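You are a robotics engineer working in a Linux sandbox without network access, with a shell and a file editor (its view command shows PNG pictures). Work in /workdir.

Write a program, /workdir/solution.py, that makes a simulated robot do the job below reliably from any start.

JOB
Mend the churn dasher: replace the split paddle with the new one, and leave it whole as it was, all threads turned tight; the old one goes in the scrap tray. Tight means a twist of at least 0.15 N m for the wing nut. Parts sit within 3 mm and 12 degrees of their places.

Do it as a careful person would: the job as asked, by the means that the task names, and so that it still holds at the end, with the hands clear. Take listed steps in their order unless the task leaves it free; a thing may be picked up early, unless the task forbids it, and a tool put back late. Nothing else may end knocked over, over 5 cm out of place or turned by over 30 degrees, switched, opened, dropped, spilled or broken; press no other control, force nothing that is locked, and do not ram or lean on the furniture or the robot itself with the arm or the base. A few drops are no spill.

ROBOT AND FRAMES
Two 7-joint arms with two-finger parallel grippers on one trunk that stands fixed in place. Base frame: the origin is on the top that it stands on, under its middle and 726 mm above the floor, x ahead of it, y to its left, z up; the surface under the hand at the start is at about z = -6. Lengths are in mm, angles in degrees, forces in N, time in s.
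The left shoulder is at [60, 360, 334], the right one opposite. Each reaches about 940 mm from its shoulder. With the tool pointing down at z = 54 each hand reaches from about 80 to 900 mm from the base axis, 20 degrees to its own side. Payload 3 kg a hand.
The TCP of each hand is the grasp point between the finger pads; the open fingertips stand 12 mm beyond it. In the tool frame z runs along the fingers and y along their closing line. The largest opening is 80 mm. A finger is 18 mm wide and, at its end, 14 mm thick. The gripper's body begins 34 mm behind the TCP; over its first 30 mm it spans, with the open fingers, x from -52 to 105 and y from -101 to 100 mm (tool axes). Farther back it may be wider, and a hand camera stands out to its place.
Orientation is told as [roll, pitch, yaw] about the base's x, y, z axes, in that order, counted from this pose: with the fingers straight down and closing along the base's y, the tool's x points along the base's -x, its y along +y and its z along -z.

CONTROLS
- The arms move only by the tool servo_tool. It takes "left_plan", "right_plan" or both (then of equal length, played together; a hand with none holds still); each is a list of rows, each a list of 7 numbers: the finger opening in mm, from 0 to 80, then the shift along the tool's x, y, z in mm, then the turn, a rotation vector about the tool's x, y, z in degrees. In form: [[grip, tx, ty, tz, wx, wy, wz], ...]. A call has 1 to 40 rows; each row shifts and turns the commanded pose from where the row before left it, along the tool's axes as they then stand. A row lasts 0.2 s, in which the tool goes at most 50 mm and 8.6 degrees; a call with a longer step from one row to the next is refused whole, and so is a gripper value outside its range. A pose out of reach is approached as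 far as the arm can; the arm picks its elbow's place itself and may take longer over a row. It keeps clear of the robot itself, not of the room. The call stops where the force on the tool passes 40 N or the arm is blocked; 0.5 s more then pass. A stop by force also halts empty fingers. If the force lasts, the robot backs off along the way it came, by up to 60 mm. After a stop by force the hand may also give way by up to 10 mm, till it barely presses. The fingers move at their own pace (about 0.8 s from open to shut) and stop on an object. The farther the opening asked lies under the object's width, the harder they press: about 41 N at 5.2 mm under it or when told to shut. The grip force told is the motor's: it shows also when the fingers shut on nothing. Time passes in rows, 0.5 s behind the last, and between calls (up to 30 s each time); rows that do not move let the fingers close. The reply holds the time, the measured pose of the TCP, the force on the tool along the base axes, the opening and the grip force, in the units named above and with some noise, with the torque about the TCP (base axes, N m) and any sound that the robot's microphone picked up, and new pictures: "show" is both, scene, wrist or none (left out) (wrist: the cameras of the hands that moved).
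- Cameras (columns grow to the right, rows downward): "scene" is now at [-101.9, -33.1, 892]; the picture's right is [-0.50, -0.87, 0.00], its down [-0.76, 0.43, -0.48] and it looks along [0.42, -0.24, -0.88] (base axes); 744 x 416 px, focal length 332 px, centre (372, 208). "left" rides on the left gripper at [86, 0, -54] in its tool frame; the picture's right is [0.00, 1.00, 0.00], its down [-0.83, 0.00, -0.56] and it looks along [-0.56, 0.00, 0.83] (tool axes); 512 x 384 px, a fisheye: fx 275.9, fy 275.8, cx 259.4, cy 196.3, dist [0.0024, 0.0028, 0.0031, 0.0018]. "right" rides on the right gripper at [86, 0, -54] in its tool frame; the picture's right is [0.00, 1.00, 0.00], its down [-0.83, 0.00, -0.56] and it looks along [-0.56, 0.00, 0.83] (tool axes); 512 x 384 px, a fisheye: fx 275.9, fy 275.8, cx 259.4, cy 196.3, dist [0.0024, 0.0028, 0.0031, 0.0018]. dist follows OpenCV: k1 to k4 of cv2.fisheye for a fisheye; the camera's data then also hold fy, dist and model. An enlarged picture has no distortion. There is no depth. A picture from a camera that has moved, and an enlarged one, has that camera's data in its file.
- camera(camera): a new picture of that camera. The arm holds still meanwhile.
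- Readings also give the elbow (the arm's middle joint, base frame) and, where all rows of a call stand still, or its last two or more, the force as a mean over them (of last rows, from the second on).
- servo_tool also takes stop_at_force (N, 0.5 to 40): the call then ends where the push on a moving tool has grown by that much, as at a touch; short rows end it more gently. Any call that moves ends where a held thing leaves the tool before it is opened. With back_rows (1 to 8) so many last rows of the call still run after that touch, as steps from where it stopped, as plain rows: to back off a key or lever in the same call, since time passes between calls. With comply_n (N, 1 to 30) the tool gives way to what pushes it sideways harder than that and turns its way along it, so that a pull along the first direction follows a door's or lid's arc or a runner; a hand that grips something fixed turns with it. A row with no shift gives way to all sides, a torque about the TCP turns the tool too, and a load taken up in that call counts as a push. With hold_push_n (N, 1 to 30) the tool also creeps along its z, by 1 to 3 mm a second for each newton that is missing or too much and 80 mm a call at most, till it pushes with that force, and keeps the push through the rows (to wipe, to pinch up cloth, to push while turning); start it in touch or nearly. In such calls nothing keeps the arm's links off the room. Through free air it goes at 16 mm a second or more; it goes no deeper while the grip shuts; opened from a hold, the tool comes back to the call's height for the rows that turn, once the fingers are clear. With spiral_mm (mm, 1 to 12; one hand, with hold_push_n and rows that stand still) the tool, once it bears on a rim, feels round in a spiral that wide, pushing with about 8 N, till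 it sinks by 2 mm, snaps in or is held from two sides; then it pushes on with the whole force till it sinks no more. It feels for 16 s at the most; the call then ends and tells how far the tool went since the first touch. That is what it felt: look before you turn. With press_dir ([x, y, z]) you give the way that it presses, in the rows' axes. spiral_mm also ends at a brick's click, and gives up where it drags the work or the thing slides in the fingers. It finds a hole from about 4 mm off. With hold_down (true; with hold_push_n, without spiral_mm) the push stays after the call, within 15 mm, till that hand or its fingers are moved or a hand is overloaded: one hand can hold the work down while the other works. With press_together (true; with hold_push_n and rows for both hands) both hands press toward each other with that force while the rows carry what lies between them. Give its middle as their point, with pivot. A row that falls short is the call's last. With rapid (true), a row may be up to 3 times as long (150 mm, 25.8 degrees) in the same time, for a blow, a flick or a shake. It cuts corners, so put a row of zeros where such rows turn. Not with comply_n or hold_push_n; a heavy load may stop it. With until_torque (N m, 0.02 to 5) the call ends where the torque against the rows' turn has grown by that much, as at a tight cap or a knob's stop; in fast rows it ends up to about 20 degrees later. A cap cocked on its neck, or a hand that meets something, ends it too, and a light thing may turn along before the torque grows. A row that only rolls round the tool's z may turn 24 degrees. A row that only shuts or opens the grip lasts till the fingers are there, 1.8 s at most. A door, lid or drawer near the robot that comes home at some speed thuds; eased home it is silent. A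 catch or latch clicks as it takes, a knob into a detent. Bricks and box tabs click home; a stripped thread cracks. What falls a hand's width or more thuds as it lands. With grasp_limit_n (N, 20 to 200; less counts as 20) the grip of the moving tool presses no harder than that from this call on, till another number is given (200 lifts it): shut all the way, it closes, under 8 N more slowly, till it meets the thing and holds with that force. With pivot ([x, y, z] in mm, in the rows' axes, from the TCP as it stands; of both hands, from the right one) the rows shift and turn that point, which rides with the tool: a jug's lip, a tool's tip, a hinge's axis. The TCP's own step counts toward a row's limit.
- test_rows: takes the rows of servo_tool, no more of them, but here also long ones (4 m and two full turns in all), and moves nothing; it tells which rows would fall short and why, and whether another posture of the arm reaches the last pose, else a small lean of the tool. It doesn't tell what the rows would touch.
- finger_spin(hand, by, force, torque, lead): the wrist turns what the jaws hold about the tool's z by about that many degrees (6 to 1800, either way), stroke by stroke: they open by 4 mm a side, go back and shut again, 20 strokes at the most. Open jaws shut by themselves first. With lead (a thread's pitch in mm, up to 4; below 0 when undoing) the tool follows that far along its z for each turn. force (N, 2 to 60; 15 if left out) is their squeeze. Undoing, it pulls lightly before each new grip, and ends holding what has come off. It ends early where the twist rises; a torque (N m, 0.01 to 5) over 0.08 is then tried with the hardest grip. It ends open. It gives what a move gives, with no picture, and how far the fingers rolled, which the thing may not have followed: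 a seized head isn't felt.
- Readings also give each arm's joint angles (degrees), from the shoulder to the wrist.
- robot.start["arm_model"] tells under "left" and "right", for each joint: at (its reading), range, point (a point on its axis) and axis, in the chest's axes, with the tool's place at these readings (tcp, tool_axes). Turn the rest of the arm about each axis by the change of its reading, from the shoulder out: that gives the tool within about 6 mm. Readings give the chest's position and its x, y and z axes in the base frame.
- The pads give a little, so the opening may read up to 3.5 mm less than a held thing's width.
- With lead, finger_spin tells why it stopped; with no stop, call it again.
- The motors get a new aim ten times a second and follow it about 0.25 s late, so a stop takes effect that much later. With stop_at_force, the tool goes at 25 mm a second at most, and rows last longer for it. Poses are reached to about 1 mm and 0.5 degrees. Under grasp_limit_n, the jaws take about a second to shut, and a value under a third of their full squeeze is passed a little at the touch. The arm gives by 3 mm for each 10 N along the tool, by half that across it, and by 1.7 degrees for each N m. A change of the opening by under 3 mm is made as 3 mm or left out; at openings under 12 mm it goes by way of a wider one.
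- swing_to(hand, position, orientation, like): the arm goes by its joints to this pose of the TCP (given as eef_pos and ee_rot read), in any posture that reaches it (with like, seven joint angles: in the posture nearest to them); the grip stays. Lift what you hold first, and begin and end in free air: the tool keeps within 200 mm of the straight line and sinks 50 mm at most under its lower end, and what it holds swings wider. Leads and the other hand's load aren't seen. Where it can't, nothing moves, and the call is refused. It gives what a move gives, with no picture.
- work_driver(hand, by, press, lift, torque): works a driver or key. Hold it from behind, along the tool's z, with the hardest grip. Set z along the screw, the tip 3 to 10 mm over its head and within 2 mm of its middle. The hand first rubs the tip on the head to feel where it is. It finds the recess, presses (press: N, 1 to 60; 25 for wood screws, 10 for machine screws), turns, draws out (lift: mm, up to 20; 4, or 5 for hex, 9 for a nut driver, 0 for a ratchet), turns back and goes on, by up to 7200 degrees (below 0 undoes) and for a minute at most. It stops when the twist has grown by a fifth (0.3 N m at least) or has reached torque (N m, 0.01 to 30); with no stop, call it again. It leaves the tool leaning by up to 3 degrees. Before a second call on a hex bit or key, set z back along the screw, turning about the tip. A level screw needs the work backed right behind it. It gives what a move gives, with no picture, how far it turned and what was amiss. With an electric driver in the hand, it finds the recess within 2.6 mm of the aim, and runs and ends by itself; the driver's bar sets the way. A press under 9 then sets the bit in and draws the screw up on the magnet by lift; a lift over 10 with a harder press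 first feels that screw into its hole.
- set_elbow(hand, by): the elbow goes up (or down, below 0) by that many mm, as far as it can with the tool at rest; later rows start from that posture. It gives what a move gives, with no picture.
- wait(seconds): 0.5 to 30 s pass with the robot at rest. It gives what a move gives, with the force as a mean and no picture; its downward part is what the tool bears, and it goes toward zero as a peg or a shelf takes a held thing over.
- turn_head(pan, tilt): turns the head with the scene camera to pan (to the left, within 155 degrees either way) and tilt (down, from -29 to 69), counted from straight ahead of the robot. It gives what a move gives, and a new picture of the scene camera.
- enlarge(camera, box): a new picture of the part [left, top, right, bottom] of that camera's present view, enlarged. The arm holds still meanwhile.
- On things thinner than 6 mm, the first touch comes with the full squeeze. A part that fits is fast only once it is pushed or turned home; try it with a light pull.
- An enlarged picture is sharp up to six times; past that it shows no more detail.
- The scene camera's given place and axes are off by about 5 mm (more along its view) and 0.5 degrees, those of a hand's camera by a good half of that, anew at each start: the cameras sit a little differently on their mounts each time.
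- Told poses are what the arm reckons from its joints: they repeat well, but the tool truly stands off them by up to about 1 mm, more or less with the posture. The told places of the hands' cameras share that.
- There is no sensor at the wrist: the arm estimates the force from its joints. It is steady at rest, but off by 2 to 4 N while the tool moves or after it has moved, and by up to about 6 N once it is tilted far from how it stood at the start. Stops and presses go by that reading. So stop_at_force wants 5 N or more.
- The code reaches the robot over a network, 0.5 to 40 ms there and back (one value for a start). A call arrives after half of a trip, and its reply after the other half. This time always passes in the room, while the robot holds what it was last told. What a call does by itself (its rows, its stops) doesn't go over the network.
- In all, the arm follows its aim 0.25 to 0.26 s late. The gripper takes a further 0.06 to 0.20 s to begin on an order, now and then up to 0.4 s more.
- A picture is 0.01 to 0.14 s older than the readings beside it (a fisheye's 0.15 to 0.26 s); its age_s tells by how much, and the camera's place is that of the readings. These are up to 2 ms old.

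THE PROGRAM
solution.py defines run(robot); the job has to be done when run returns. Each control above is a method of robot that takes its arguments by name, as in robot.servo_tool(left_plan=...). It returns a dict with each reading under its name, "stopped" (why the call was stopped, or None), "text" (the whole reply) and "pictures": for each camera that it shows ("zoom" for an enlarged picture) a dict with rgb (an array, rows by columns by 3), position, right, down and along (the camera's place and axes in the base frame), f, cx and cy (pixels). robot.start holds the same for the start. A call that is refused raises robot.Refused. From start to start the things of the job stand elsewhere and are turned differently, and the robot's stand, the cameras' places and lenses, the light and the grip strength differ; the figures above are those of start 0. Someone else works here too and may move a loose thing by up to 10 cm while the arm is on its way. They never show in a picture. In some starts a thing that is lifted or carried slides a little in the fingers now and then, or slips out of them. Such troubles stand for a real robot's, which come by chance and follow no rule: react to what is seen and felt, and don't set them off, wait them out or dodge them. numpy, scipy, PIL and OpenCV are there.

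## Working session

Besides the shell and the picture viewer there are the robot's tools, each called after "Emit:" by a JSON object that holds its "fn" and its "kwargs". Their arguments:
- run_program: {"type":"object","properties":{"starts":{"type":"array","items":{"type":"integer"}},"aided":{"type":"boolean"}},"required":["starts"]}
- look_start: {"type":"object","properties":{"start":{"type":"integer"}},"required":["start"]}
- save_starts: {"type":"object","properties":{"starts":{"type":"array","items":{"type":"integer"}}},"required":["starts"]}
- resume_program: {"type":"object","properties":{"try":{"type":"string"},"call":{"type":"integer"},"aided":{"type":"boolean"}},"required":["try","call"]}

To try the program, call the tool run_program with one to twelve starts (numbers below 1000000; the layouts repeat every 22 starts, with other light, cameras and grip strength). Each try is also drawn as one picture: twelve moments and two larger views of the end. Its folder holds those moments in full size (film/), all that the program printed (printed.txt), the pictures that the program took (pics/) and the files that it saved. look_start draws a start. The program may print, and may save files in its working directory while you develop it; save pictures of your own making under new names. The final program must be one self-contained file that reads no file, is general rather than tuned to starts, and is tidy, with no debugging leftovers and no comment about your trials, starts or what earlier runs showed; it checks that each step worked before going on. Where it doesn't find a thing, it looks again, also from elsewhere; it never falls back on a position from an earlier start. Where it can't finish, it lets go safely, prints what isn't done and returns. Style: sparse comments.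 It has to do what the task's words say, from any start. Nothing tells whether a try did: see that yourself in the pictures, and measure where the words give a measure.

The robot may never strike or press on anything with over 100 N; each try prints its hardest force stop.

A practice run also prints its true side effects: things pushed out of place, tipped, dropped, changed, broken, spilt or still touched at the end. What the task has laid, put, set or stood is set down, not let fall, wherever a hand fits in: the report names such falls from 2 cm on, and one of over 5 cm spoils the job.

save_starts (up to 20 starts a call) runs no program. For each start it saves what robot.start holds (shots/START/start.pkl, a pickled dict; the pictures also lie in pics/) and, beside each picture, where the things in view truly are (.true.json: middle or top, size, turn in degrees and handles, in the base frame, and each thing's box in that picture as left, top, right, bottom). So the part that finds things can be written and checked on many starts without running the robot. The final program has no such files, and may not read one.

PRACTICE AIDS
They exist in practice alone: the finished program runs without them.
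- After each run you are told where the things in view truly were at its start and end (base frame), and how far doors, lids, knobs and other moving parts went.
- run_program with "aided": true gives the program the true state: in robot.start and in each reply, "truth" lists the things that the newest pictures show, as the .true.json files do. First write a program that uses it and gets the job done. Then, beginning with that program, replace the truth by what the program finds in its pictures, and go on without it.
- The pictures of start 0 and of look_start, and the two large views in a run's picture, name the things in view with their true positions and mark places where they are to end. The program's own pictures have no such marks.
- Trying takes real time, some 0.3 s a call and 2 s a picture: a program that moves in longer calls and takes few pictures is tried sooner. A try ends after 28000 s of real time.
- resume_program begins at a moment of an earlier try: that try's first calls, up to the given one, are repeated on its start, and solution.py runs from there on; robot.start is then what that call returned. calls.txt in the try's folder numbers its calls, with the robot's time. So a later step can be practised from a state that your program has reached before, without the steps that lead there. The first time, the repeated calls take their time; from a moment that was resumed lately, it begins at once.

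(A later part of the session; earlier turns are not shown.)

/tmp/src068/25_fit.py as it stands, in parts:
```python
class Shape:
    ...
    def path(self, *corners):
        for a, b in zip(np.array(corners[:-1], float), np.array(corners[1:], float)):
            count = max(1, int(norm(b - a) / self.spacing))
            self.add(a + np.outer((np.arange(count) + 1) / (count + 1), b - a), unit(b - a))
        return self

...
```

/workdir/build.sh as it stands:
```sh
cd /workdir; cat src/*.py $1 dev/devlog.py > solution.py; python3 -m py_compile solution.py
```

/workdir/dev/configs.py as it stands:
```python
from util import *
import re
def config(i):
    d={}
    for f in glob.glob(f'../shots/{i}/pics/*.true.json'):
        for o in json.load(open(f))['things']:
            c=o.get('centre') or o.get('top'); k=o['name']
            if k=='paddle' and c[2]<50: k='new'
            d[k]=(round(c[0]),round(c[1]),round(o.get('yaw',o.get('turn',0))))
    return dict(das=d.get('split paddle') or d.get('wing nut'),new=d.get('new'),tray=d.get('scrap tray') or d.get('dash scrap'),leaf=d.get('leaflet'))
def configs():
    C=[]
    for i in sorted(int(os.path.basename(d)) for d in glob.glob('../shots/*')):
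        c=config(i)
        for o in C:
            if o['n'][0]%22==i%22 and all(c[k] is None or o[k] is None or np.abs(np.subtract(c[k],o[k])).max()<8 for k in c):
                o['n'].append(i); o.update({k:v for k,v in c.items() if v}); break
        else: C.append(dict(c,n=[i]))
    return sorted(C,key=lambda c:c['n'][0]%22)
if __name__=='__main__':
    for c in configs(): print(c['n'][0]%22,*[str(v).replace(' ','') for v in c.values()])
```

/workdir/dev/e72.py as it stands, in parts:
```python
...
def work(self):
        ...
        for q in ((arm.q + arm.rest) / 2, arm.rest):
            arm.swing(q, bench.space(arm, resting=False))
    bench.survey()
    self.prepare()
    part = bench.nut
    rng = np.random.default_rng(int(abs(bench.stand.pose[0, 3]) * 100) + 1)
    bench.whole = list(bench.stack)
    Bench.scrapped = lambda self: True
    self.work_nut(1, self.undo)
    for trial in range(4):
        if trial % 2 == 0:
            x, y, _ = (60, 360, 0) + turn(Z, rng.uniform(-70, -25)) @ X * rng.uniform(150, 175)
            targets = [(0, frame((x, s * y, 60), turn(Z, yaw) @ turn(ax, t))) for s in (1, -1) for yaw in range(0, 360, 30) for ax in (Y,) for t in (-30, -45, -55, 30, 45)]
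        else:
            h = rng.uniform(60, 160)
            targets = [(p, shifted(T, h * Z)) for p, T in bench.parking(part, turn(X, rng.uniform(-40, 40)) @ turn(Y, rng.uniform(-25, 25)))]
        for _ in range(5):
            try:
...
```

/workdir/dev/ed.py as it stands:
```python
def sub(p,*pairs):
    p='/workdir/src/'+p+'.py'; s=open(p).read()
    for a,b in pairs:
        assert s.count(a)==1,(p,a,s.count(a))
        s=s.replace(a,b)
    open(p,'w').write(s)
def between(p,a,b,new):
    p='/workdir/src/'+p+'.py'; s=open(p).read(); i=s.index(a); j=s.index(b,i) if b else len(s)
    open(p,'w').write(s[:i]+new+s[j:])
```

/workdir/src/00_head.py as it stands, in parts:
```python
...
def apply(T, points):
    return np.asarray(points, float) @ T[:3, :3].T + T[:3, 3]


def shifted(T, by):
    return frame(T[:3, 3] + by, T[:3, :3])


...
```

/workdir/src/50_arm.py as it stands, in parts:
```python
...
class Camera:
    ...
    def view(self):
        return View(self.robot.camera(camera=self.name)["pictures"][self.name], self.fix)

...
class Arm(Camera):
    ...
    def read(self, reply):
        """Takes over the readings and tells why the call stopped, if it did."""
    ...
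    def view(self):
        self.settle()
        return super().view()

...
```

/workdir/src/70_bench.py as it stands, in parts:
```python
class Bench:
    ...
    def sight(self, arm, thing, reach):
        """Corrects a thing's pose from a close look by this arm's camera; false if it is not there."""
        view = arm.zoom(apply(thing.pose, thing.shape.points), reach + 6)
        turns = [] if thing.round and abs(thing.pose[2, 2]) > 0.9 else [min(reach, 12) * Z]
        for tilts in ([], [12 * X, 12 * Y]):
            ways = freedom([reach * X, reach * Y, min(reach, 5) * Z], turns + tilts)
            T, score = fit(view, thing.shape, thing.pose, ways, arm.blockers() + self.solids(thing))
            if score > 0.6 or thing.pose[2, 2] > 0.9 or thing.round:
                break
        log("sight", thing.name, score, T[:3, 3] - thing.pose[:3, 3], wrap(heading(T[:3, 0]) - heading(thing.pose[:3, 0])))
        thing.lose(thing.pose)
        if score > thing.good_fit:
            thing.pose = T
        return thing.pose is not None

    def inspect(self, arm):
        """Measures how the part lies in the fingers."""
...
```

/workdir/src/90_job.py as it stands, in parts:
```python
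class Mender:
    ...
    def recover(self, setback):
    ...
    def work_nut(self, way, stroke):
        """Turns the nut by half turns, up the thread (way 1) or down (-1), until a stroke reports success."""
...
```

Emit:
{"fn": "run_program", "kwargs": {"starts": [17,3,8,0,5,12], "aided": true}}

```text
start 17: the program ran to its end; ended at 628 s after 326 calls; force stops 0; side effects: none; picture: runs/085_start17/film.png
truly, at the start (base frame, mm): paddle middle [285.0, -162.0, 18.0], turned 124.0 degrees; spacer middle [124.0, -99.0, 123.0], turned -39.0 degrees; paddle middle [124.0, -99.0, 148.0], turned 51.0 degrees; brass collar middle [124.0, -99.0, 170.0], turned -39.0 degrees; wing nut middle [124.0, -99.0, 184.0], turned -39.0 degrees; split paddle middle [124.0, -99.0, 98.0], turned -39.0 degrees; dash scrap top [547.0, -372.0, 4.0], turned -53.0 degrees; leaflet middle [552.0, 10.0, 133.0], turned -39.0 degrees
truly, at the end (base frame, mm): paddle middle [285.0, -162.0, 18.0], turned 124.0 degrees; spacer middle [124.0, -99.0, 123.0], turned -39.0 degrees; paddle middle [124.0, -99.0, 148.0], turned 51.0 degrees; brass collar middle [124.0, -99.0, 170.0], turned -39.0 degrees; wing nut middle [132.0, -13.0, 8.0], turned -180.0 degrees; split paddle middle [124.0, -99.0, 98.0], turned -39.0 degrees; dash scrap top [547.0, -372.0, 4.0], turned -53.0 degrees
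RECOVERED 0 1
Trying again: the left arm has no room to go on from here.
Trying again: the right arm has no room to go on from here.
Trying again: no hand can bring the wing nut to its place.
Trying again: the right arm has no room to go on from here.
Trying again: no hand can bring the wing nut to its place.
Trying again: the right arm has no room to go on from here.
Trying again: no hand can bring the wing nut to its place.
Trying again: the right arm has no room to go on from here.
Trying again: no hand can bring the wing nut to its place.
Trying again: the right arm has no room to go on from here.
Stopped: no recovery. Not done: fit the wing nut, tighten the wing nut, check the dasher.

start 3: the program ran to its end; ended at 142 s after 82 calls; force stops 0; side effects: none; picture: runs/085_start3/film.png
truly, at the start (base frame, mm): paddle middle [265.0, -57.0, 13.0], turned 109.0 degrees; spacer middle [124.0, -107.0, 118.0], turned -41.0 degrees; paddle middle [124.0, -107.0, 143.0], turned 49.0 degrees; brass collar middle [124.0, -107.0, 165.0], turned -41.0 degrees; wing nut middle [124.0, -107.0, 179.0], turned -41.0 degrees; split paddle middle [124.0, -107.0, 93.0], turned -41.0 degrees; dash scrap top [543.0, -389.0, -1.0], turned -32.0 degrees; leaflet middle [569.0, -18.0, 128.0], turned -53.0 degrees
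truly, at the end (base frame, mm): paddle middle [265.0, -57.0, 13.0], turned 109.0 degrees; paddle middle [124.0, -107.0, 143.0], turned 49.0 degrees; brass collar middle [124.0, -107.0, 165.0], turned -41.0 degrees; wing nut middle [124.0, -107.0, 183.0], turned -138.0 degrees; split paddle middle [124.0, -107.0, 93.0], turned -41.0 degrees; dash scrap top [543.0, -389.0, -1.0], turned -32.0 degrees
Stopped: the wing nut slipped out of the fingers. Not done: fit the wing nut, tighten the wing nut, check the dasher.

start 8: the program ran to its end; ended at 718 s after 411 calls; force stops 0; side effects: none; picture: runs/085_start8/film.png
truly, at the start (base frame, mm): paddle middle [321.0, -140.0, 12.0], turned -66.0 degrees; paddle middle [106.0, -96.0, 142.0], turned 47.0 degrees; brass collar middle [106.0, -96.0, 164.0], turned -43.0 degrees; wing nut middle [106.0, -96.0, 178.0], turned -43.0 degrees; split paddle middle [106.0, -96.0, 92.0], turned -43.0 degrees; dash scrap top [499.0, -526.0, -2.0], turned -31.0 degrees; leaflet middle [457.0, 3.0, 126.0], turned -30.0 degrees; scrap tray middle [499.0, -526.0, 11.0], turned -31.0 degrees
truly, at the end (base frame, mm): paddle middle [321.0, -140.0, 12.0], turned -66.0 degrees; spacer middle [106.0, -96.0, 117.0], turned -43.0 degrees; paddle middle [106.0, -96.0, 142.0], turned 47.0 degrees; brass collar middle [106.0, -96.0, 164.0], turned -43.0 degrees; wing nut middle [349.0, -287.0, 4.0], turned 95.0 degrees; split paddle middle [106.0, -96.0, 92.0], turned -43.0 degrees; dash scrap top [499.0, -526.0, -2.0], turned -31.0 degrees
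Trying again: no hand can bring the wing nut to its place.
Trying again: no hand can bring the wing nut to its place.
RECOVERED 0 5
RECOVERED 1 1
RECOVERED 2 1
Trying again: the fingers missed the wing nut.
RECOVERED 3 2
The dasher is mended and the split paddle is in the scrap tray.

start 0: the program ran to its end; ended at 1339 s after 653 calls; force stops 1, the hardest at 40 N; side effects: none; picture: runs/085_start0/film.png
truly, at the start (base frame, mm): paddle middle [309.0, -261.0, 12.0], turned -102.0 degrees; spacer middle [147.0, -93.0, 116.0], turned -40.0 degrees; paddle middle [147.0, -93.0, 141.0], turned 50.0 degrees; brass collar middle [147.0, -93.0, 163.0], turned -40.0 degrees; wing nut middle [147.0, -93.0, 177.0], turned -40.0 degrees; split paddle middle [147.0, -93.0, 92.0], turned -40.0 degrees; dash scrap top [531.0, -424.0, -2.0], turned -14.0 degrees; leaflet middle [522.0, -99.0, 126.0], turned -34.0 degrees; scrap tray middle [531.0, -424.0, 11.0], turned -14.0 degrees
truly, at the end (base frame, mm): paddle middle [309.0, -261.0, 12.0], turned -102.0 degrees; spacer middle [147.0, -93.0, 117.0], turned -40.0 degrees; paddle middle [147.0, -93.0, 141.0], turned 50.0 degrees; brass collar middle [147.0, -93.0, 163.0], turned -40.0 degrees; wing nut middle [210.0, 35.0, 4.0], turned -174.0 degrees; split paddle middle [147.0, -93.0, 92.0], turned -40.0 degrees; dash scrap top [531.0, -424.0, -2.0], turned -14.0 degrees
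Trying again: no hand can bring the wing nut to its place.
Trying again: no hand can bring the wing nut to its place.
Trying again: no hand can bring the wing nut to its place.
Trying again: no hand can bring the wing nut to its place.
Trying again: the right arm has no room to go on from here.
RECOVERED 0 10
RECOVERED 1 1
RECOVERED 2 1
RECOVERED 3 1
The dasher is mended and the split paddle is in the scrap tray.

start 5: the program ran to its end; ended at 938 s after 473 calls; force stops 0; side effects: none; picture: runs/085_start5/film.png
truly, at the start (base frame, mm): paddle middle [182.0, -57.0, 16.0], turned -147.0 degrees; spacer middle [242.0, 121.0, 121.0], turned -94.0 degrees; paddle middle [242.0, 121.0, 146.0], turned -4.0 degrees; brass collar middle [242.0, 121.0, 168.0], turned -94.0 degrees; wing nut middle [242.0, 121.0, 182.0], turned -94.0 degrees; split paddle middle [242.0, 121.0, 96.0], turned -94.0 degrees; dash scrap top [300.0, -348.0, 2.0], turned -110.0 degrees; leaflet middle [538.0, -223.0, 131.0], turned -102.0 degrees
truly, at the end (base frame, mm): paddle middle [182.0, -57.0, 16.0], turned -147.0 degrees; spacer middle [242.0, 121.0, 121.0], turned -94.0 degrees; paddle middle [242.0, 121.0, 146.0], turned -3.0 degrees; brass collar middle [242.0, 121.0, 168.0], turned -93.0 degrees; wing nut middle [370.0, 49.0, 8.0], turned 133.0 degrees; split paddle middle [242.0, 121.0, 96.0], turned -94.0 degrees; dash scrap top [300.0, -348.0, 2.0], turned -110.0 degrees
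RECOVERED 0 1
Trying again: the fingers missed the wing nut.
Trying again: no hand can bring the wing nut to its place.
RECOVERED 1 4
RECOVERED 2 1
RECOVERED 3 1
The dasher is mended and the split paddle is in the scrap tray.

start 12: the program ran to its end; ended at 711 s after 346 calls; force stops 0; side effects: none; picture: runs/085_start12/film.png
truly, at the start (base frame, mm): paddle middle [336.0, 155.0, 17.0], turned 98.0 degrees; spacer middle [225.0, 198.0, 122.0], turned -96.0 degrees; paddle middle [225.0, 198.0, 147.0], turned -6.0 degrees; brass collar middle [225.0, 198.0, 169.0], turned -96.0 degrees; wing nut middle [225.0, 198.0, 183.0], turned -96.0 degrees; split paddle middle [225.0, 198.0, 97.0], turned -96.0 degrees; dash scrap top [172.0, -199.0, 3.0], turned -82.0 degrees; scrap tray middle [172.0, -199.0, 17.0], turned -82.0 degrees
truly, at the end (base frame, mm): paddle middle [336.0, 155.0, 17.0], turned 98.0 degrees; spacer middle [225.0, 198.0, 122.0], turned -96.0 degrees; paddle middle [225.0, 198.0, 147.0], turned -6.0 degrees; brass collar middle [225.0, 198.0, 169.0], turned -96.0 degrees; wing nut middle [180.0, -275.0, 13.0], turned 23.0 degrees; split paddle middle [225.0, 198.0, 97.0], turned -96.0 degrees
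Stopped: the wing nut is nowhere to be seen. Not done: fit the wing nut, tighten the wing nut, check the dasher.
```

```bash
cd /workdir && diff -r src_bak_082 src; grep -v truth runs/085_start17/log.txt | grep -v " swing " | grep -A60 "STAGED 1" | cut -c1-200 | head -70
```

```text
diff -r src_bak_082/35_spot.py src/35_spot.py
8c8
<     """A whole picture, with each pixel's colour taken relative to the table's."""
---
>     """A whole picture, with each pixel's colour taken relative to the table's. The arms' plates count as table."""
17c17,19
<         red, green, blue = np.moveaxis(colours - np.median(colours[self.free][far <= np.quantile(far, 0.3)], 0), 2, 0)
---
>         colours -= np.median(colours[self.free][far <= np.quantile(far, 0.3)], 0)
>         plate = (distance(view.on_level(self.grid, 0), PLATES) < 8) & (colours[..., 1] < 0)
>         red, green, blue = np.moveaxis(colours, 2, 0) * ~plate
diff -r src_bak_082/40_things.py src/40_things.py
38c38,39
<         for yaw, lean, x in product(range(0, 360, 15), (0, 25, 48), (0, 33, -33) if self.size > 60 else [0]):
---
>         places = (0, 33, -33) if self.size > 60 else [0]
>         for yaw, lean, x in product(range(0, 360, 15), (0, 12, -15, 25, 36, 48), places):
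diff -r src_bak_082/60_room.py src/60_room.py
6c6
<     *[block((-100, 167), (y - 114, y + 114), (-10, 147)) for y in (360, -360)],
---
>     *[block((-140, 167), (y - 114, y + 114), (-10, 155), rounding=100) for y in (360, -360)],
7a8
> PLATES = [block((-100, 167), (y - 110, y + 110), (-10, 4)) for y in (360, -360)]
diff -r src_bak_082/70_bench.py src/70_bench.py
66c66,67
<             return [shifted(T, rise * Z) for rise in (70, 30, 0)]
---
>             short = max(self.table + 14 - T[2, 3], 0) * (part.pose is None)  # the fingertips may land first
>             return [shifted(T, (short + rise) * Z) for rise in (70, 30, 0)]
193c194
<         fixed = distance(points, [*ROBOT_SOLIDS, *self.stand.solids(), *self.walls])
---
>         fixed = distance(points, [*ROBOT_SOLIDS, *PLATES, *self.stand.solids(), *self.walls])
diff -r src_bak_082/80_plan.py src/80_plan.py
86c86
<         if plan is None and picks and picks[0].grasp.T[2, 2] > -0.6:
---
>         if plan is None and picks and (part.pose is None or picks[0].grasp.T[2, 2] > -0.6):
 297.1 #158 STAGED 1
 297.1 #158 DUMP
 299.7 #162 spot wing nut left [131.83  -2.27   7.99] [0.34 0.94 0.  ] 0.56
 304.0 #164 spot wing nut left [302.01 252.59  13.88] [ 0.    0.71 -0.71] 0.02
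 308.1 #166 spot wing nut left [ 275.34 -155.07    7.99] [0.34 0.94 0.  ] 0.1
 311.8 #168 spot wing nut left [ 326.39 -296.03   13.88] [ 0.    0.71 -0.71] 0.13
 316.0 #170 spot wing nut left [-200.68 -241.24   -0.01] [0. 0. 1.] 0.51
 323.6 #175 spot wing nut left [132.2   -2.61   7.99] [0.34 0.94 0.  ] 0.59
 328.2 #177 spot wing nut left [-137.87  203.67    7.99] [0.34 0.94 0.  ] 0.14
 332.4 #179 spot wing nut left [ 151.45 -323.79    7.99] [0.34 0.94 0.  ] 0.08
 336.7 #181 spot wing nut left [-254.3  -282.61   13.88] [ 0.    0.71 -0.71] 0.61
 344.7 #186 spot wing nut left [132.31  -2.53   7.99] [0.34 0.94 0.  ] 0.57
 349.1 #188 spot wing nut left [-131.81  196.38    7.99] [0.34 0.94 0.  ] 0.22
 353.4 #190 spot wing nut left [339.3  445.99   7.96] [-0.34  0.94  0.  ] 0.33
 357.7 #192 spot wing nut left [ 289.67 -287.78   13.88] [ 0.    0.71 -0.71] 0.09
 361.9 #194 spot wing nut left [-250.62 -267.65    7.96] [-0.34  0.94  0.  ] 0.18
 373.7 #200 calibrate right 0.86 [1.29 2.44 1.  ]
 381.3 #207 spot wing nut right [131.71  -3.56   7.99] [0.34 0.94 0.  ] 0.63
 381.3 #207 plan wing nut 7.46 right [ 4.35  5.87 10.27] 0.51 [185.21  71.97   7.99]
 392.1 #211 sight wing nut 0.59 [ 0.56  0.54 -4.81] -0.96
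 395.6 #214 sight wing nut 0.52 [0.19 0.35 1.2 ] 2.49
 398.0 #215 SETBACK the right arm has no room to go on from here
 398.0 #215 SETBACK no hand can bring the wing nut to its place
 430.6 #219 spot wing nut right [131.82  -3.87   7.99] [0.34 0.94 0.  ] 0.59
 434.9 #221 spot wing nut right [  79.41 -196.73   13.88] [ 0.    0.71 -0.71] 0.18
 439.2 #223 spot wing nut right [-208.99 -101.06   -0.01] [0. 0. 1.] 0.08
 443.4 #225 spot wing nut right [113.32  31.74  13.88] [ 0.    0.71 -0.71] 0.13
 447.6 #227 spot wing nut right [200.69  -0.01   7.98] [0. 1. 0.] 0.11
 455.1 #232 spot wing nut right [131.57  -3.33   7.99] [0.34 0.94 0.  ] 0.62
 455.1 #232 plan wing nut 7.92 right [ 4.35  5.87 10.27] 0.51 [185.22  71.97   7.99]
 466.8 #237 sight wing nut 0.62 [  0.5   2.9 -10.5] -0.46
 467.7 #238 SETBACK the right arm has no room to go on from here
 467.7 #238 SETBACK no hand can bring the wing nut to its place
 472.5 #242 spot wing nut right [131.6   -3.93   7.99] [0.34 0.94 0.  ] 0.58
 476.9 #244 spot wing nut right [  58.65 -180.28    7.99] [0.34 0.94 0.  ] 0.14
 481.0 #246 spot wing nut right [-228.2  -105.53    7.96] [-0.34  0.94  0.  ] 0.1
 485.4 #248 spot wing nut right [115.83  42.19   7.98] [0. 1. 0.] 0.2
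 489.6 #250 spot wing nut right [188.99   3.25   7.99] [0.34 0.94 0.  ] 0.15
 498.6 #256 spot wing nut right [131.67  -2.62   7.98] [0. 1. 0.] 0.66
 498.6 #256 plan wing nut 8.34 right [ 2.32  7.01 10.41] 0.51 [158.09  71.96   7.98]
 515.2 #263 sight wing nut 0.63 [ -0.03   1.33 -10.93] 2.76
 516.1 #264 SETBACK the right arm has no room to go on from here
 516.1 #264 SETBACK no hand can bring the wing nut to its place
 520.7 #268 spot wing nut right [131.2   -4.41   7.99] [0.34 0.94 0.  ] 0.58
 525.0 #270 spot wing nut right [  62.7  -187.48    7.99] [0.34 0.94 0.  ] 0.11
 529.0 #272 spot wing nut right [-228.53 -106.99    7.96] [-0.34  0.94  0.  ] 0.1
 533.2 #274 spot wing nut right [105.99  30.09   7.99] [0.34 0.94 0.  ] 0.15
 537.1 #276 spot wing nut right [189.53 -17.48  13.88] [ 0.    0.71 -0.71] 0.09
 545.6 #282 spot wing nut right [130.33  -4.65   7.99] [0.34 0.94 0.  ] 0.62
 545.6 #282 plan wing nut 9.03 right [ 4.35  5.87 10.27] 0.64 [185.18  71.97   7.99]
 558.1 #287 sight wing nut 0.7 [  0.25   2.52 -12.14] -0.56
 559.0 #288 SETBACK the right arm has no room to go on from here
 559.0 #288 SETBACK no hand can bring the wing nut to its place
 563.9 #292 spot wing nut right [130.47  -4.44   7.99] [0.34 0.94 0.  ] 0.59
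 568.3 #294 spot wing nut right [  47.87 -174.81   13.88] [ 0.    0.71 -0.71] 0.23
 572.3 #296 spot wing nut right [ 309.57 -549.71   13.88] [ 0.    0.71 -0.71] 0.11
 576.3 #298 spot wing nut right [-259.56 -197.2    -0.01] [0. 0. 1.] 0.56
 580.6 #300 spot wing nut right [-429.73 -140.22    7.98] [0. 1. 0.] 0.28
 588.8 #306 spot wing nut right [130.11  -5.49   7.99] [0.34 0.94 0.  ] 0.6
 593.0 #308 spot wing nut right [ 285.46 -171.54   -0.01] [0. 0. 1.] 0.22
 596.9 #310 spot wing nut right [-161.2   191.31   13.88] [ 0.    0.71 -0.71] 0.19
```

```bash
cd /workdir && grep -v truth runs/085_start0/log.txt | grep -v " swing " | grep -A75 "STAGED 0" | cut -c1-170; grep -v truth runs/085_start3/log.txt | grep -v " swing " | tail -32 | head -14 | cut -c1-200
```

```text
 193.0 #98 STAGED 0
 193.0 #98 DUMP
 195.5 #102 spot wing nut left [121.67 223.19   1.86] [-0.34  0.94  0.  ] 0.61
 208.7 #109 calibrate right 0.82 [ 4.58  1.51 -2.78]
 216.6 #116 spot wing nut right [123.75 223.39   1.86] [-0.34  0.94  0.  ] 0.66
 216.6 #116 SETBACK no hand can bring the wing nut to its place
 227.3 #120 spot wing nut right [123.75 223.33   1.86] [-0.34  0.94  0.  ] 0.66
 235.7 #125 spot wing nut right [122.91 223.66   1.86] [-0.34  0.94  0.  ] 0.61
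 235.7 #125 SETBACK no hand can bring the wing nut to its place
 246.1 #129 spot wing nut right [122.97 223.67   1.86] [-0.34  0.94  0.  ] 0.62
 253.7 #134 spot wing nut right [122.82 224.15   1.86] [-0.34  0.94  0.  ] 0.63
 253.7 #134 SETBACK no hand can bring the wing nut to its place
 264.2 #138 spot wing nut right [122.78 224.2    1.86] [-0.34  0.94  0.  ] 0.6
 271.9 #143 spot wing nut right [122.97 224.27   1.86] [-0.34  0.94  0.  ] 0.61
 271.9 #143 SETBACK no hand can bring the wing nut to its place
 282.7 #147 spot wing nut right [122.98 224.27   1.86] [-0.34  0.94  0.  ] 0.58
 286.9 #149 spot wing nut right [446.03 165.34   7.77] [ 0.    0.71 -0.71] 0.14
 291.2 #151 spot wing nut right [426.1  356.94   1.88] [0.34 0.94 0.  ] 0.13
 295.3 #153 spot wing nut right [  4.1  -72.17   7.77] [ 0.    0.71 -0.71] 0.35
 299.3 #155 spot wing nut right [167.02 370.36   1.88] [0. 1. 0.] 0.1
 310.5 #162 spot wing nut right [123.83 223.31   1.86] [-0.34  0.94  0.  ] 0.62
 310.5 #162 plan wing nut 18.63 right [-2.4   6.6   9.07] -0.0 [234.98  79.88   1.86]
 331.5 #168 sight wing nut 0.65 [-0.42  0.56  1.93] 1.47
 334.7 #171 sight wing nut 0.63 [-0.2  -1.07 -2.41] 0.01
 337.0 #172 SETBACK the right arm has no room to go on from here
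 337.0 #172 plan wing nut 17.27 right [-2.16  6.64  8.91] 0.01 [269.06  80.65   2.04]
 351.2 #177 sight wing nut 0.66 [0.15 0.81 1.41] -0.26
 354.4 #180 sight wing nut 0.62 [ 0.07  0.05 -0.17] -0.09
 360.2 #184 gripped 14.4 [ 0.61 -0.56 -0.17]
 367.8 #189 near/far 0.16 0.28
 367.8 #189 held wing nut 0.28 [-1.46 -6.25  1.97] [ 0.01 -0.16 -6.56]
 374.2 #192 lowered True [-0.26 -0.02  0.71] [-0.8  1.4  4.9]
 381.1 #198 spot wing nut right [266.1   82.47   1.86] [-0.34  0.94  0.  ] 0.63
 392.1 #205 spot wing nut right [266.    82.31   1.86] [-0.34  0.94  0.  ] 0.61
 392.1 #205 plan wing nut 10.26 right [-2.23  6.13 14.  ] -0.34 [207.71  64.05  -2.99]
 430.4 #212 sight wing nut 0.64 [ 0.78 -1.15 -0.13] 1.61
 433.7 #215 sight wing nut 0.66 [-0.13 -0.13 -0.02] -0.29
 439.3 #219 STOP servo_tool stopped in row 1 (right hand): the held thing left the tool; the commanded pose is now the measured one
 439.3 #219 gripped 23.7 [1.2  1.62 5.51]
 448.6 #223 near/far 0.16 0.62
 448.6 #223 held wing nut 0.62 [ 6.24 -3.16 -1.68] [-2.65  1.98 29.85]
 454.7 #226 lowered True [-1.08  1.49 -1.8 ] [-0.1  0.3  1.7]
 461.7 #232 spot wing nut right [206.69  64.44  -6.11] [0. 0. 1.] 0.74
 469.9 #237 spot wing nut right [206.61  64.23  -6.11] [0. 0. 1.] 0.65
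 469.9 #237 plan wing nut 11.95 left [ 0.  0. 14.] -1.0 [146.9  -92.83 167.39]
 496.4 #247 sight wing nut 0.68 [-0.64  0.5  -1.03] 1.03
 499.8 #250 sight wing nut 0.66 [-0.03  0.16  0.51] 0.04
 505.6 #254 gripped 15.3 [ 0.16 -0.2   0.03]
 514.4 #259 near/far 0.71 0.69
 514.4 #259 held wing nut 0.71 [-0.03  0.09  0.06] [-0.   -0.28  0.69]
 514.4 #259 OVER [ 0.01 -0.    1.  ]
 514.4 #259 RECOVERED 0 10
 514.4 #259 plan wing nut 2.89 left [ 0.09 -0.09 13.83] -1.0 [212.83  37.29 135.38]
 521.2 #262 SOUND heard: thud
 524.8 #263 STAGED 1
 524.8 #263 DUMP
 527.3 #267 spot wing nut left [262.04  92.     1.86] [-0.34  0.94  0.  ] 0.61
 545.1 #277 spot wing nut right [263.62  91.12   1.86] [-0.34  0.94  0.  ] 0.52
 549.3 #279 spot wing nut right [546.2  299.63   1.88] [0. 1. 0.] 0.4
 553.5 #281 spot wing nut right [ 222.89 -143.3    -6.11] [0. 0. 1.] 0.1
 557.6 #283 spot wing nut right [  30.72 -119.81    1.88] [0. 1. 0.] 0.4
 561.8 #285 spot wing nut right [154.09 170.26   1.86] [-0.34  0.94  0.  ] 0.16
 561.8 #285 plan wing nut 4.04 right [-2.4   6.6   9.07] -0.0 [205.75  53.91   1.86]
 579.4 #290 sight wing nut 0.6 [0.38 0.17 0.62] 0.59
 582.6 #293 sight wing nut 0.62 [ 0.04 -0.62  0.13] 0.79
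 588.6 #297 gripped 14.4 [ 0.22 -0.2   1.36]
 594.1 #301 near/far 0.19 0.3
 594.1 #301 held wing nut 0.19 [ 1.33 -2.85 -0.02] [ 0.   -0.    6.06]
 600.4 #304 lowered True [-0.22  0.13  1.61] [-0.5  0.2  3.2]
 601.5 #305 lowered True [-0.22  0.13  1.61] [-0.4  0.4  3.5]
 602.6 #306 lowered True [-0.22  0.13  1.51] [-2.3  1.1  4.6]
 609.4 #312 spot wing nut right [204.77  59.22   1.86] [-0.34  0.94  0.  ] 0.58
 613.6 #314 spot wing nut right [ 296.48 -306.71    1.88] [0.34 0.94 0.  ] 0.0
 617.2 #316 spot wing nut right [208.65 -85.99  -6.11] [0. 0. 1.] 0.08
 621.3 #318 spot wing nut right [ 214.78 -134.33   -6.11] [0. 0. 1.] 0.06
 625.0 #320 spot wing nut right [135.82 -24.78  -6.11] [0. 0. 1.] 0.11
    with self.reaching(grasp.opening):
         ~~~~~~~~~~~~~^^^^^^^^^^^^^^^
    next(self.gen)
    ~~~~^^^^^^^^^^
  File "solution.py", line 1563, in reaching
    self.rise(height, opening)
    ~~~~~~~~~^^^^^^^^^^^^^^^^^
  File "solution.py", line 1571, in rise
    if all(arm.feel(top, force=12) for _ in range(3)):
       ~~~^^^^^^^^^^^^^^^^^^^^^^^^^^^^^^^^^^^^^^^^^^^
  File "solution.py", line 1571, in <genexpr>
    if all(arm.feel(top, force=12) for _ in range(3)):
           ~~~~~~~~^^^^^^^^^^^^^^^
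```

```bash
cd /workdir && python3 - <<'EOF'
import sys; sys.path.insert(0,'dev')
from ed import *
sub('70_bench',("""        if score > thing.good_fit:
            thing.pose = T
        return thing.pose is not None
""","""        if score > thing.good_fit:
            ray, sunk = view.eye - T[:3, 3], self.table - apply(T, thing.shape.points)[:, 2].min()
            thing.pose = shifted(T, max(sunk - 1.5, 0) * ray / ray[2])
        return thing.pose is not None
"""))
s=open('dev/e72.py').read()
s=s.replace("""    self.work_nut(1, self.undo)
""","""    while part in bench.stack:
        try:
            self.work_nut(1, self.undo)
        except Setback as setback:
            self.recover(setback)
""")
open('dev/e72.py','w').write(s)
EOF
cd dev; (python3 sim2.py 0 1 2 3 4 5 6 7 8 9 10 > /tmp/s1.txt 2>&1 &  python3 sim2.py 11 12 13 14 15 16 17 18 19 20 21 > /tmp/s2.txt 2>&1; wait); cat /tmp/s1.txt /tmp/s2.txt | cut -c1-200 | tail -50
```

```text
0 38s [24, 24] | wing  l0 9 (3/93 2/34) | brass l45 7 (3/84 3/109) | upper l45 8 (4/158 5/74) | space l45 9 (4/69 2/42) | split l25 11 (2/48 4/195) | new p l40 6 (5/233 3/76) | space l45 6 (2/59 2/40)
1 32s [24, 24] | wing  r0 5 (3/62 2/61) | brass r45 6 (2/108 3/66) | upper r40 8 (2/83 3/82) | space r45 7 (2/60 2/54) | split l40 11 (r3+3/105 3/71) | new p r0 14 (r3+3/97 4/225) | space r45 5 (5/91 
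2 46s [83, 24] | wing  r0 13 (8/163 3/57) | brass r45 7 (4/127 4/78) | upper r40 7 (3/56 4/74) | space r45 8 (3/76 3/42) | split l25 9 (r6+2/54 4/50) | split r45 8 (r5+3/106 2/49) | new p l45 7 (r3+3/
3 27s [82, 24] | wing  l0 8 (4/114 2/72) | brass l45 4 (2/49 2/38) | upper l40 5 (3/82 2/51) | space l45 6 (1/41 2/29) | split l25 7 (2/37 4/161) | new p l45 5 (3/135 1/25) | space l45 4 (2/57 2/30) |
4 34s [24, 68] | wing  l0 14 (12/198 7/108) | brass l45 7 (7/105 4/57) | upper l40 7 (5/83 2/27) | space l45 8 (3/38 6/92) | split l25 7 (5/76 6/94) | new p l25 6 (2/26 5/67) | space l45 6 (5/78 6/83)
5 42s [24, 24] | wing  r0 4 (2/83 2/51) | brass r45 5 (2/97 2/36) | upper r40 5 (2/48 2/49) | space r45 6 (1/43 2/77) | split r45 8 (4/137 3/79) | new p r25 5 (2/46 2/49) | space r45 5 (3/123 2/75) | 
6 54s [85, 24] | wing  l0 24 (10/146 15/224) | brass l45 8 (1/44 3/55) | upper r45 10 (r5+3/91 3/80) | space r45 10 (2/81 2/71) | split l25 8 (r3+2/51 3/150) | new p l40 6 (6/188 4/126) | space r45 7 
7 27s [24, 24] | wing  r0 5 (5/72 3/59) | brass r45 6 (1/106 4/236) | upper r0 7 (5/170 2/32) | space r45 8 (4/168 4/74) | split r25 11 (2/190 3/109) | new p r0 9 (2/86 3/57) | space r45 6 (3/189 4/69
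8 38s [84, 24] | wing  l0 16 (5/130 4/55) | brass l45 6 (3/66 3/43) | upper l40 7 (5/75 4/83) | space l45 8 (3/53 4/69) | split l45 9 (4/55 5/69) | split r0 6 (r5+3/93 1/77) | new p l25 6 (r3+2/70 1/3
9 27s [24, 24] | wing  r0 4 (2/54 2/30) | brass r45 5 (2/132 2/38) | upper r40 5 (3/66 3/58) | space r45 6 (1/60 2/42) | split r25 9 (3/219 5/266) | new p r25 5 (3/31 3/217) | space r45 5 (4/211 2/47)
10 36s [24, 24] | wing  l0 5 (3/104 1/44) | brass l45 5 (3/59 2/42) | upper l40 6 (3/51 3/67) | space l45 7 (3/59 2/33) | split l40 8 (3/48 2/41) | new p l25 7 (2/65 3/95) | space l45 5 (3/49 2/35) | 
11 38s [24, 24] | wing  r0 4 (2/82 2/21) | brass r45 4 (2/76 2/32) | upper r45 4 (2/36 2/41) | space r45 5 (1/36 1/34) | split r25 7 (3/104 5/127) | new p r0 11 (5/72 3/32) | space r45 5 (5/72 4/65) |
12 30s [24, 24] | wing  r0 4 (2/69 2/36) | brass r45 5 (3/133 2/33) | upper r40 5 (2/44 1/32) | space r45 5 (2/55 2/59) | split r45 9 (3/97 4/138) | new p r45 5 (4/135 1/26) | space r45 4 (3/88 2/42) 
13 39s [24, 24] | wing  r0 5 (2/87 2/27) | brass r45 5 (3/82 3/39) | upper r25 6 (4/71 2/43) | space r45 7 (1/37 1/29) | split r40 9 (2/74 8/119) | new p r40 5 (3/37 4/58) | space r45 5 (3/38 2/45) | 
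14 36s [24, 66] | wing  l0 9 (6/172 3/32) | brass l45 7 (4/156 5/76) | upper l40 9 (5/93 8/126) | space l45 9 (6/195 1/22) | split l25 9 (1/23 6/217) | new p r25 8 (r5+5/109 4/168) | space l45 7 (r2+3
15 38s [81, 24] | wing  l0 11 (4/115 3/78) | brass l45 6 (3/90 2/34) | upper l40 7 (2/59 2/66) | space l45 7 (2/58 1/23) | split l25 6 (1/17 2/158) | new p l25 4 (2/140 2/33) | space l45 4 (1/19 1/24)
16 34s [24, 24] | wing  r0 4 (2/78 2/28) | brass r45 5 (2/89 2/36) | upper r40 6 (2/43 2/48) | space r45 7 (2/59 2/54) | split r45 10 (2/75 8/202) | new p r40 6 (6/154 4/44) | space r45 5 (4/184 5/76)
17 27s [82, 24] | wing  l0 11 (3/93 2/48) | brass l45 5 (2/96 2/37) | upper l40 6 (2/61 2/61) | space l45 6 (2/52 3/48) | split l25 7 (4/56 4/209) | new p l40 4 (4/184 2/33) | space l45 5 (3/51 4/63) 
18 40s [83, 24] | wing  r0 13 (10/163 3/36) | brass r45 6 (5/112 3/33) | upper r25 7 (3/41 3/34) | space r45 8 (2/35 3/74) | split l45 9 (r4+2/49 7/175) | new p l25 6 (2/32 2/188) | space l45 7 (4/159
19 40s [24, 24] | wing  r0 4 (2/72 2/28) | brass r45 5 (2/86 2/39) | upper r40 5 (2/54 2/39) | space r45 5 (2/29 1/40) | split r45 9 (2/56 4/167) | new p l25 9 (r3+2/74 2/41) | space l45 5 (5/78 4/67)
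20 35s [24, 24] | wing  r0 4 (2/73 2/28) | brass r45 6 (2/91 1/37) | upper r25 5 (2/46 2/42) | space r45 6 (2/40 2/44) | split r45 7 (2/51 2/73) | new p r40 5 (2/74 3/75) | space r45 5 (3/89 2/45) | u
21 27s [24, 87] | wing  l0 7 (5/94 2/24) | brass l45 6 (3/94 1/44) | upper l40 7 (1/45 1/25) | space l45 8 (1/36 1/36) | split r25 14 (r3+3/76 3/108) | new p r40 10 (1/57 13/239) | space r45 5 (3/33 2
```

```bash
cd /workdir && grep -ci "fail\|none\|error" /tmp/s1.txt /tmp/s2.txt; awk -F'|' '{print NF, $NF}' /tmp/s1.txt /tmp/s2.txt | cut -c1-40 | tr '\n' ';'; sh build.sh dev/e72.py
```

```text
/tmp/s1.txt:0
/tmp/s2.txt:0
11  wing  l0 7 (3/79 2/34);11  wing  r0 4 (2/96 2/61);12  wing  r0 11 (4/127 5/74);11  wing  l0 6 (2/53 3/90);11  wing  l0 10 (6/90 7/109);11  wing  r0 3 (2/98 2/24);11  wing  l0 21 (r3+3/72 13/431);11  wing  r0 4 (2/134 2/61);12  wing  l0 15 (2/83 2/81);11  wing  r0 3 (2/138 2/30);11  wing  l0 4 (2/59 2/45);11  wing  r0 3 (2/61 2/27);11  wing  r0 3 (3/134 2/26);11  wing  r0 4 (3/92 2/26);11  wing  l0 7 (2/67 5/80);11  wing  l0 9 (2/84 3/84);11  wing  r0 4 (5/72 3/27);11  wing  l0 10 (2/96 2/28);11  wing  l0 13 (1/44 2/65);11  wing  r0 5 (r3+3/98 2/28);11  wing  r0 4 (3/93 2/27);11  wing  l0 5 (3/96 4/89);
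```

Emit:
{"fn": "run_program", "kwargs": {"starts": [17,3,15,9,13,21], "aided": true}}

```text
start 17: the program ran to its end; ended at 781 s after 408 calls; force stops 0; side effects: none; picture: runs/086_start17/film.png
truly, at the start (base frame, mm): paddle middle [285.0, -162.0, 18.0], turned 124.0 degrees; spacer middle [124.0, -99.0, 123.0], turned -39.0 degrees; paddle middle [124.0, -99.0, 148.0], turned 51.0 degrees; brass collar middle [124.0, -99.0, 170.0], turned -39.0 degrees; wing nut middle [124.0, -99.0, 184.0], turned -39.0 degrees; split paddle middle [124.0, -99.0, 98.0], turned -39.0 degrees; dash scrap top [547.0, -372.0, 4.0], turned -53.0 degrees; leaflet middle [552.0, 10.0, 133.0], turned -39.0 degrees
truly, at the end (base frame, mm): paddle middle [285.0, -162.0, 18.0], turned 124.0 degrees; spacer middle [124.0, -99.0, 123.0], turned -39.0 degrees; paddle middle [124.0, -99.0, 148.0], turned 51.0 degrees; brass collar middle [124.0, -99.0, 170.0], turned -39.0 degrees; wing nut middle [240.0, 9.0, 10.0], turned -175.0 degrees; split paddle middle [124.0, -99.0, 98.0], turned -39.0 degrees; dash scrap top [547.0, -372.0, 4.0], turned -53.0 degrees
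Trying again: the wing nut is not where it was.
RECOVERED 0 3
RECOVERED 1 1
RECOVERED 2 1
RECOVERED 3 1
The dasher is mended and the split paddle is in the scrap tray.

start 3: the program ran to its end; ended at 1180 s after 600 calls; force stops 0; side effects: none; picture: runs/086_start3/film.png
truly, at the start (base frame, mm): paddle middle [265.0, -57.0, 13.0], turned 109.0 degrees; spacer middle [124.0, -107.0, 118.0], turned -41.0 degrees; paddle middle [124.0, -107.0, 143.0], turned 49.0 degrees; brass collar middle [124.0, -107.0, 165.0], turned -41.0 degrees; wing nut middle [124.0, -107.0, 179.0], turned -41.0 degrees; split paddle middle [124.0, -107.0, 93.0], turned -41.0 degrees; dash scrap top [543.0, -389.0, -1.0], turned -32.0 degrees; leaflet middle [569.0, -18.0, 128.0], turned -53.0 degrees
truly, at the end (base frame, mm): paddle middle [265.0, -57.0, 13.0], turned 109.0 degrees; spacer middle [124.0, -107.0, 118.0], turned -41.0 degrees; paddle middle [124.0, -107.0, 143.0], turned 49.0 degrees; brass collar middle [124.0, -107.0, 165.0], turned -41.0 degrees; wing nut middle [105.0, -211.0, 5.0], turned -26.0 degrees; split paddle middle [124.0, -107.0, 93.0], turned -41.0 degrees; dash scrap top [543.0, -389.0, -1.0], turned -32.0 degrees
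RECOVERED 0 1
Trying again: the fingers missed the wing nut.
Trying again: no hand can bring the wing nut to its place.
Trying again: the fingers missed the wing nut.
Trying again: no hand can bring the wing nut to its place.
RECOVERED 1 7
Trying again: the wing nut slipped out of the fingers.
Trying again: no hand can bring the wing nut to its place.
Trying again: no hand can bring the wing nut to its place.
Trying again: no hand can bring the wing nut to its place.
Trying again: no hand can bring the wing nut to its place.
Trying again: no hand can bring the wing nut to its place.
Trying again: no hand can bring the wing nut to its place.
Trying again: no hand can bring the wing nut to its place.
Trying again: no hand can bring the wing nut to its place.
Trying again: no hand can bring the wing nut to its place.
Trying again: no hand can bring the wing nut to its place.
Trying again: no hand can bring the wing nut to its place.
Stopped: no recovery. Not done: fit the wing nut, tighten the wing nut, check the dasher.

start 15: the program ran to its end; ended at 944 s after 491 calls; force stops 0; side effects: none; picture: runs/086_start15/film.png
truly, at the start (base frame, mm): paddle middle [271.0, -135.0, 17.0], turned 110.0 degrees; paddle middle [123.0, -79.0, 147.0], turned 52.0 degrees; brass collar middle [123.0, -79.0, 169.0], turned -38.0 degrees; wing nut middle [123.0, -79.0, 183.0], turned -38.0 degrees; split paddle middle [123.0, -79.0, 97.0], turned -38.0 degrees; dash scrap top [514.0, -271.0, 3.0], turned -38.0 degrees; leaflet middle [566.0, -16.0, 132.0], turned -50.0 degrees; scrap tray middle [514.0, -271.0, 17.0], turned -38.0 degrees
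truly, at the end (base frame, mm): paddle middle [271.0, -135.0, 17.0], turned 110.0 degrees; spacer middle [123.0, -79.0, 122.0], turned -38.0 degrees; paddle middle [123.0, -79.0, 147.0], turned 52.0 degrees; brass collar middle [123.0, -79.0, 169.0], turned -38.0 degrees; wing nut middle [246.0, 15.0, 9.0], turned 95.0 degrees; split paddle middle [123.0, -79.0, 97.0], turned -38.0 degrees; dash scrap top [514.0, -271.0, 3.0], turned -38.0 degrees
Trying again: the wing nut is not where it was.
Trying again: the right arm does not keep to its way.
Trying again: the right arm does not keep to its way.
RECOVERED 0 6
RECOVERED 1 1
RECOVERED 2 1
Trying again: the right arm has no room to go on from here.
RECOVERED 3 2
The dasher is mended and the split paddle is in the scrap tray.

start 9: the program ran to its end; ended at 1098 s after 585 calls; force stops 0; side effects: none; picture: runs/086_start9/film.png
truly, at the start (base frame, mm): paddle middle [173.0, 37.0, 17.0], turned 43.0 degrees; spacer middle [287.0, 274.0, 121.0], turned -97.0 degrees; paddle middle [287.0, 274.0, 146.0], turned -7.0 degrees; brass collar middle [287.0, 274.0, 168.0], turned -97.0 degrees; wing nut middle [287.0, 274.0, 182.0], turned -97.0 degrees; split paddle middle [287.0, 274.0, 96.0], turned -97.0 degrees; dash scrap top [116.0, -168.0, 3.0], turned -113.0 degrees; leaflet middle [560.0, -64.0, 131.0], turned -107.0 degrees
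truly, at the end (base frame, mm): paddle middle [173.0, 37.0, 17.0], turned 43.0 degrees; spacer middle [287.0, 274.0, 121.0], turned -97.0 degrees; paddle middle [287.0, 274.0, 146.0], turned -7.0 degrees; brass collar middle [287.0, 274.0, 168.0], turned -97.0 degrees; wing nut middle [385.0, 122.0, 9.0], turned 128.0 degrees; split paddle middle [287.0, 274.0, 97.0], turned -97.0 degrees; dash scrap top [115.0, -168.0, 3.0], turned -113.0 degrees
RECOVERED 0 1
RECOVERED 1 1
RECOVERED 2 1
Trying again: the right arm has no room to go on from here.
RECOVERED 3 2
The dasher is mended and the split paddle is in the scrap tray.

start 13: the program ran to its end; ended at 981 s after 511 calls; force stops 0; side effects: none; picture: runs/086_start13/film.png
truly, at the start (base frame, mm): paddle middle [165.0, -151.0, 11.0], turned -105.0 degrees; paddle middle [217.0, 105.0, 141.0], turned -4.0 degrees; wing nut middle [217.0, 105.0, 177.0], turned -94.0 degrees; split paddle middle [217.0, 105.0, 91.0], turned -94.0 degrees; dash scrap top [307.0, -303.0, -3.0], turned -62.0 degrees; leaflet middle [576.0, -124.0, 126.0], turned -80.0 degrees
truly, at the end (base frame, mm): paddle middle [165.0, -151.0, 11.0], turned -105.0 degrees; spacer middle [217.0, 105.0, 116.0], turned -93.0 degrees; paddle middle [217.0, 105.0, 141.0], turned -3.0 degrees; brass collar middle [217.0, 105.0, 163.0], turned -93.0 degrees; wing nut middle [323.0, -46.0, 3.0], turned -91.0 degrees; split paddle middle [217.0, 105.0, 91.0], turned -94.0 degrees; dash scrap top [309.0, -305.0, -3.0], turned -61.0 degrees
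RECOVERED 0 1
RECOVERED 1 1
RECOVERED 2 1
Trying again: the wing nut found no footing.
Trying again: the wing nut found no footing.
RECOVERED 3 4
The dasher is mended and the split paddle is in the scrap tray.

start 21: the program ran to its end; ended at 711 s after 380 calls; force stops 1, the hardest at 54 N; side effects: none; picture: runs/086_start21/film.png
truly, at the start (base frame, mm): paddle middle [107.0, 36.0, 14.0], turned -8.0 degrees; spacer middle [70.0, -153.0, 119.0], turned 88.0 degrees; paddle middle [70.0, -153.0, 144.0], turned 178.0 degrees; brass collar middle [70.0, -153.0, 166.0], turned 88.0 degrees; wing nut middle [70.0, -153.0, 180.0], turned 88.0 degrees; split paddle middle [70.0, -153.0, 94.0], turned 88.0 degrees; dash scrap top [216.0, 279.0, 0.0], turned 85.0 degrees
truly, at the end (base frame, mm): paddle middle [107.0, 36.0, 14.0], turned -8.0 degrees; paddle middle [70.0, -153.0, 144.0], turned 178.0 degrees; brass collar middle [70.0, -153.0, 166.0], turned 88.0 degrees; wing nut middle [136.0, -204.0, 6.0], turned -78.0 degrees; split paddle middle [70.0, -153.0, 94.0], turned 88.0 degrees; dash scrap top [216.0, 279.0, 0.0], turned 85.0 degrees
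RECOVERED 0 1
Trying again: the left arm has no room to go on from here.
RECOVERED 1 2
Trying again: the left arm has no room to go on from here.
Trying again: no hand can bring the wing nut to its place.
Trying again: the left arm has no room to go on from here.
Trying again: no hand can bring the wing nut to its place.
Trying again: the left arm has no room to go on from here.
Trying again: no hand can bring the wing nut to its place.
Trying again: no hand can bring the wing nut to its place.
Trying again: the left arm has no room to go on from here.
Trying again: no hand can bring the wing nut to its place.
Stopped: no recovery. Not done: fit the wing nut, tighten the wing nut, check the dasher.
```

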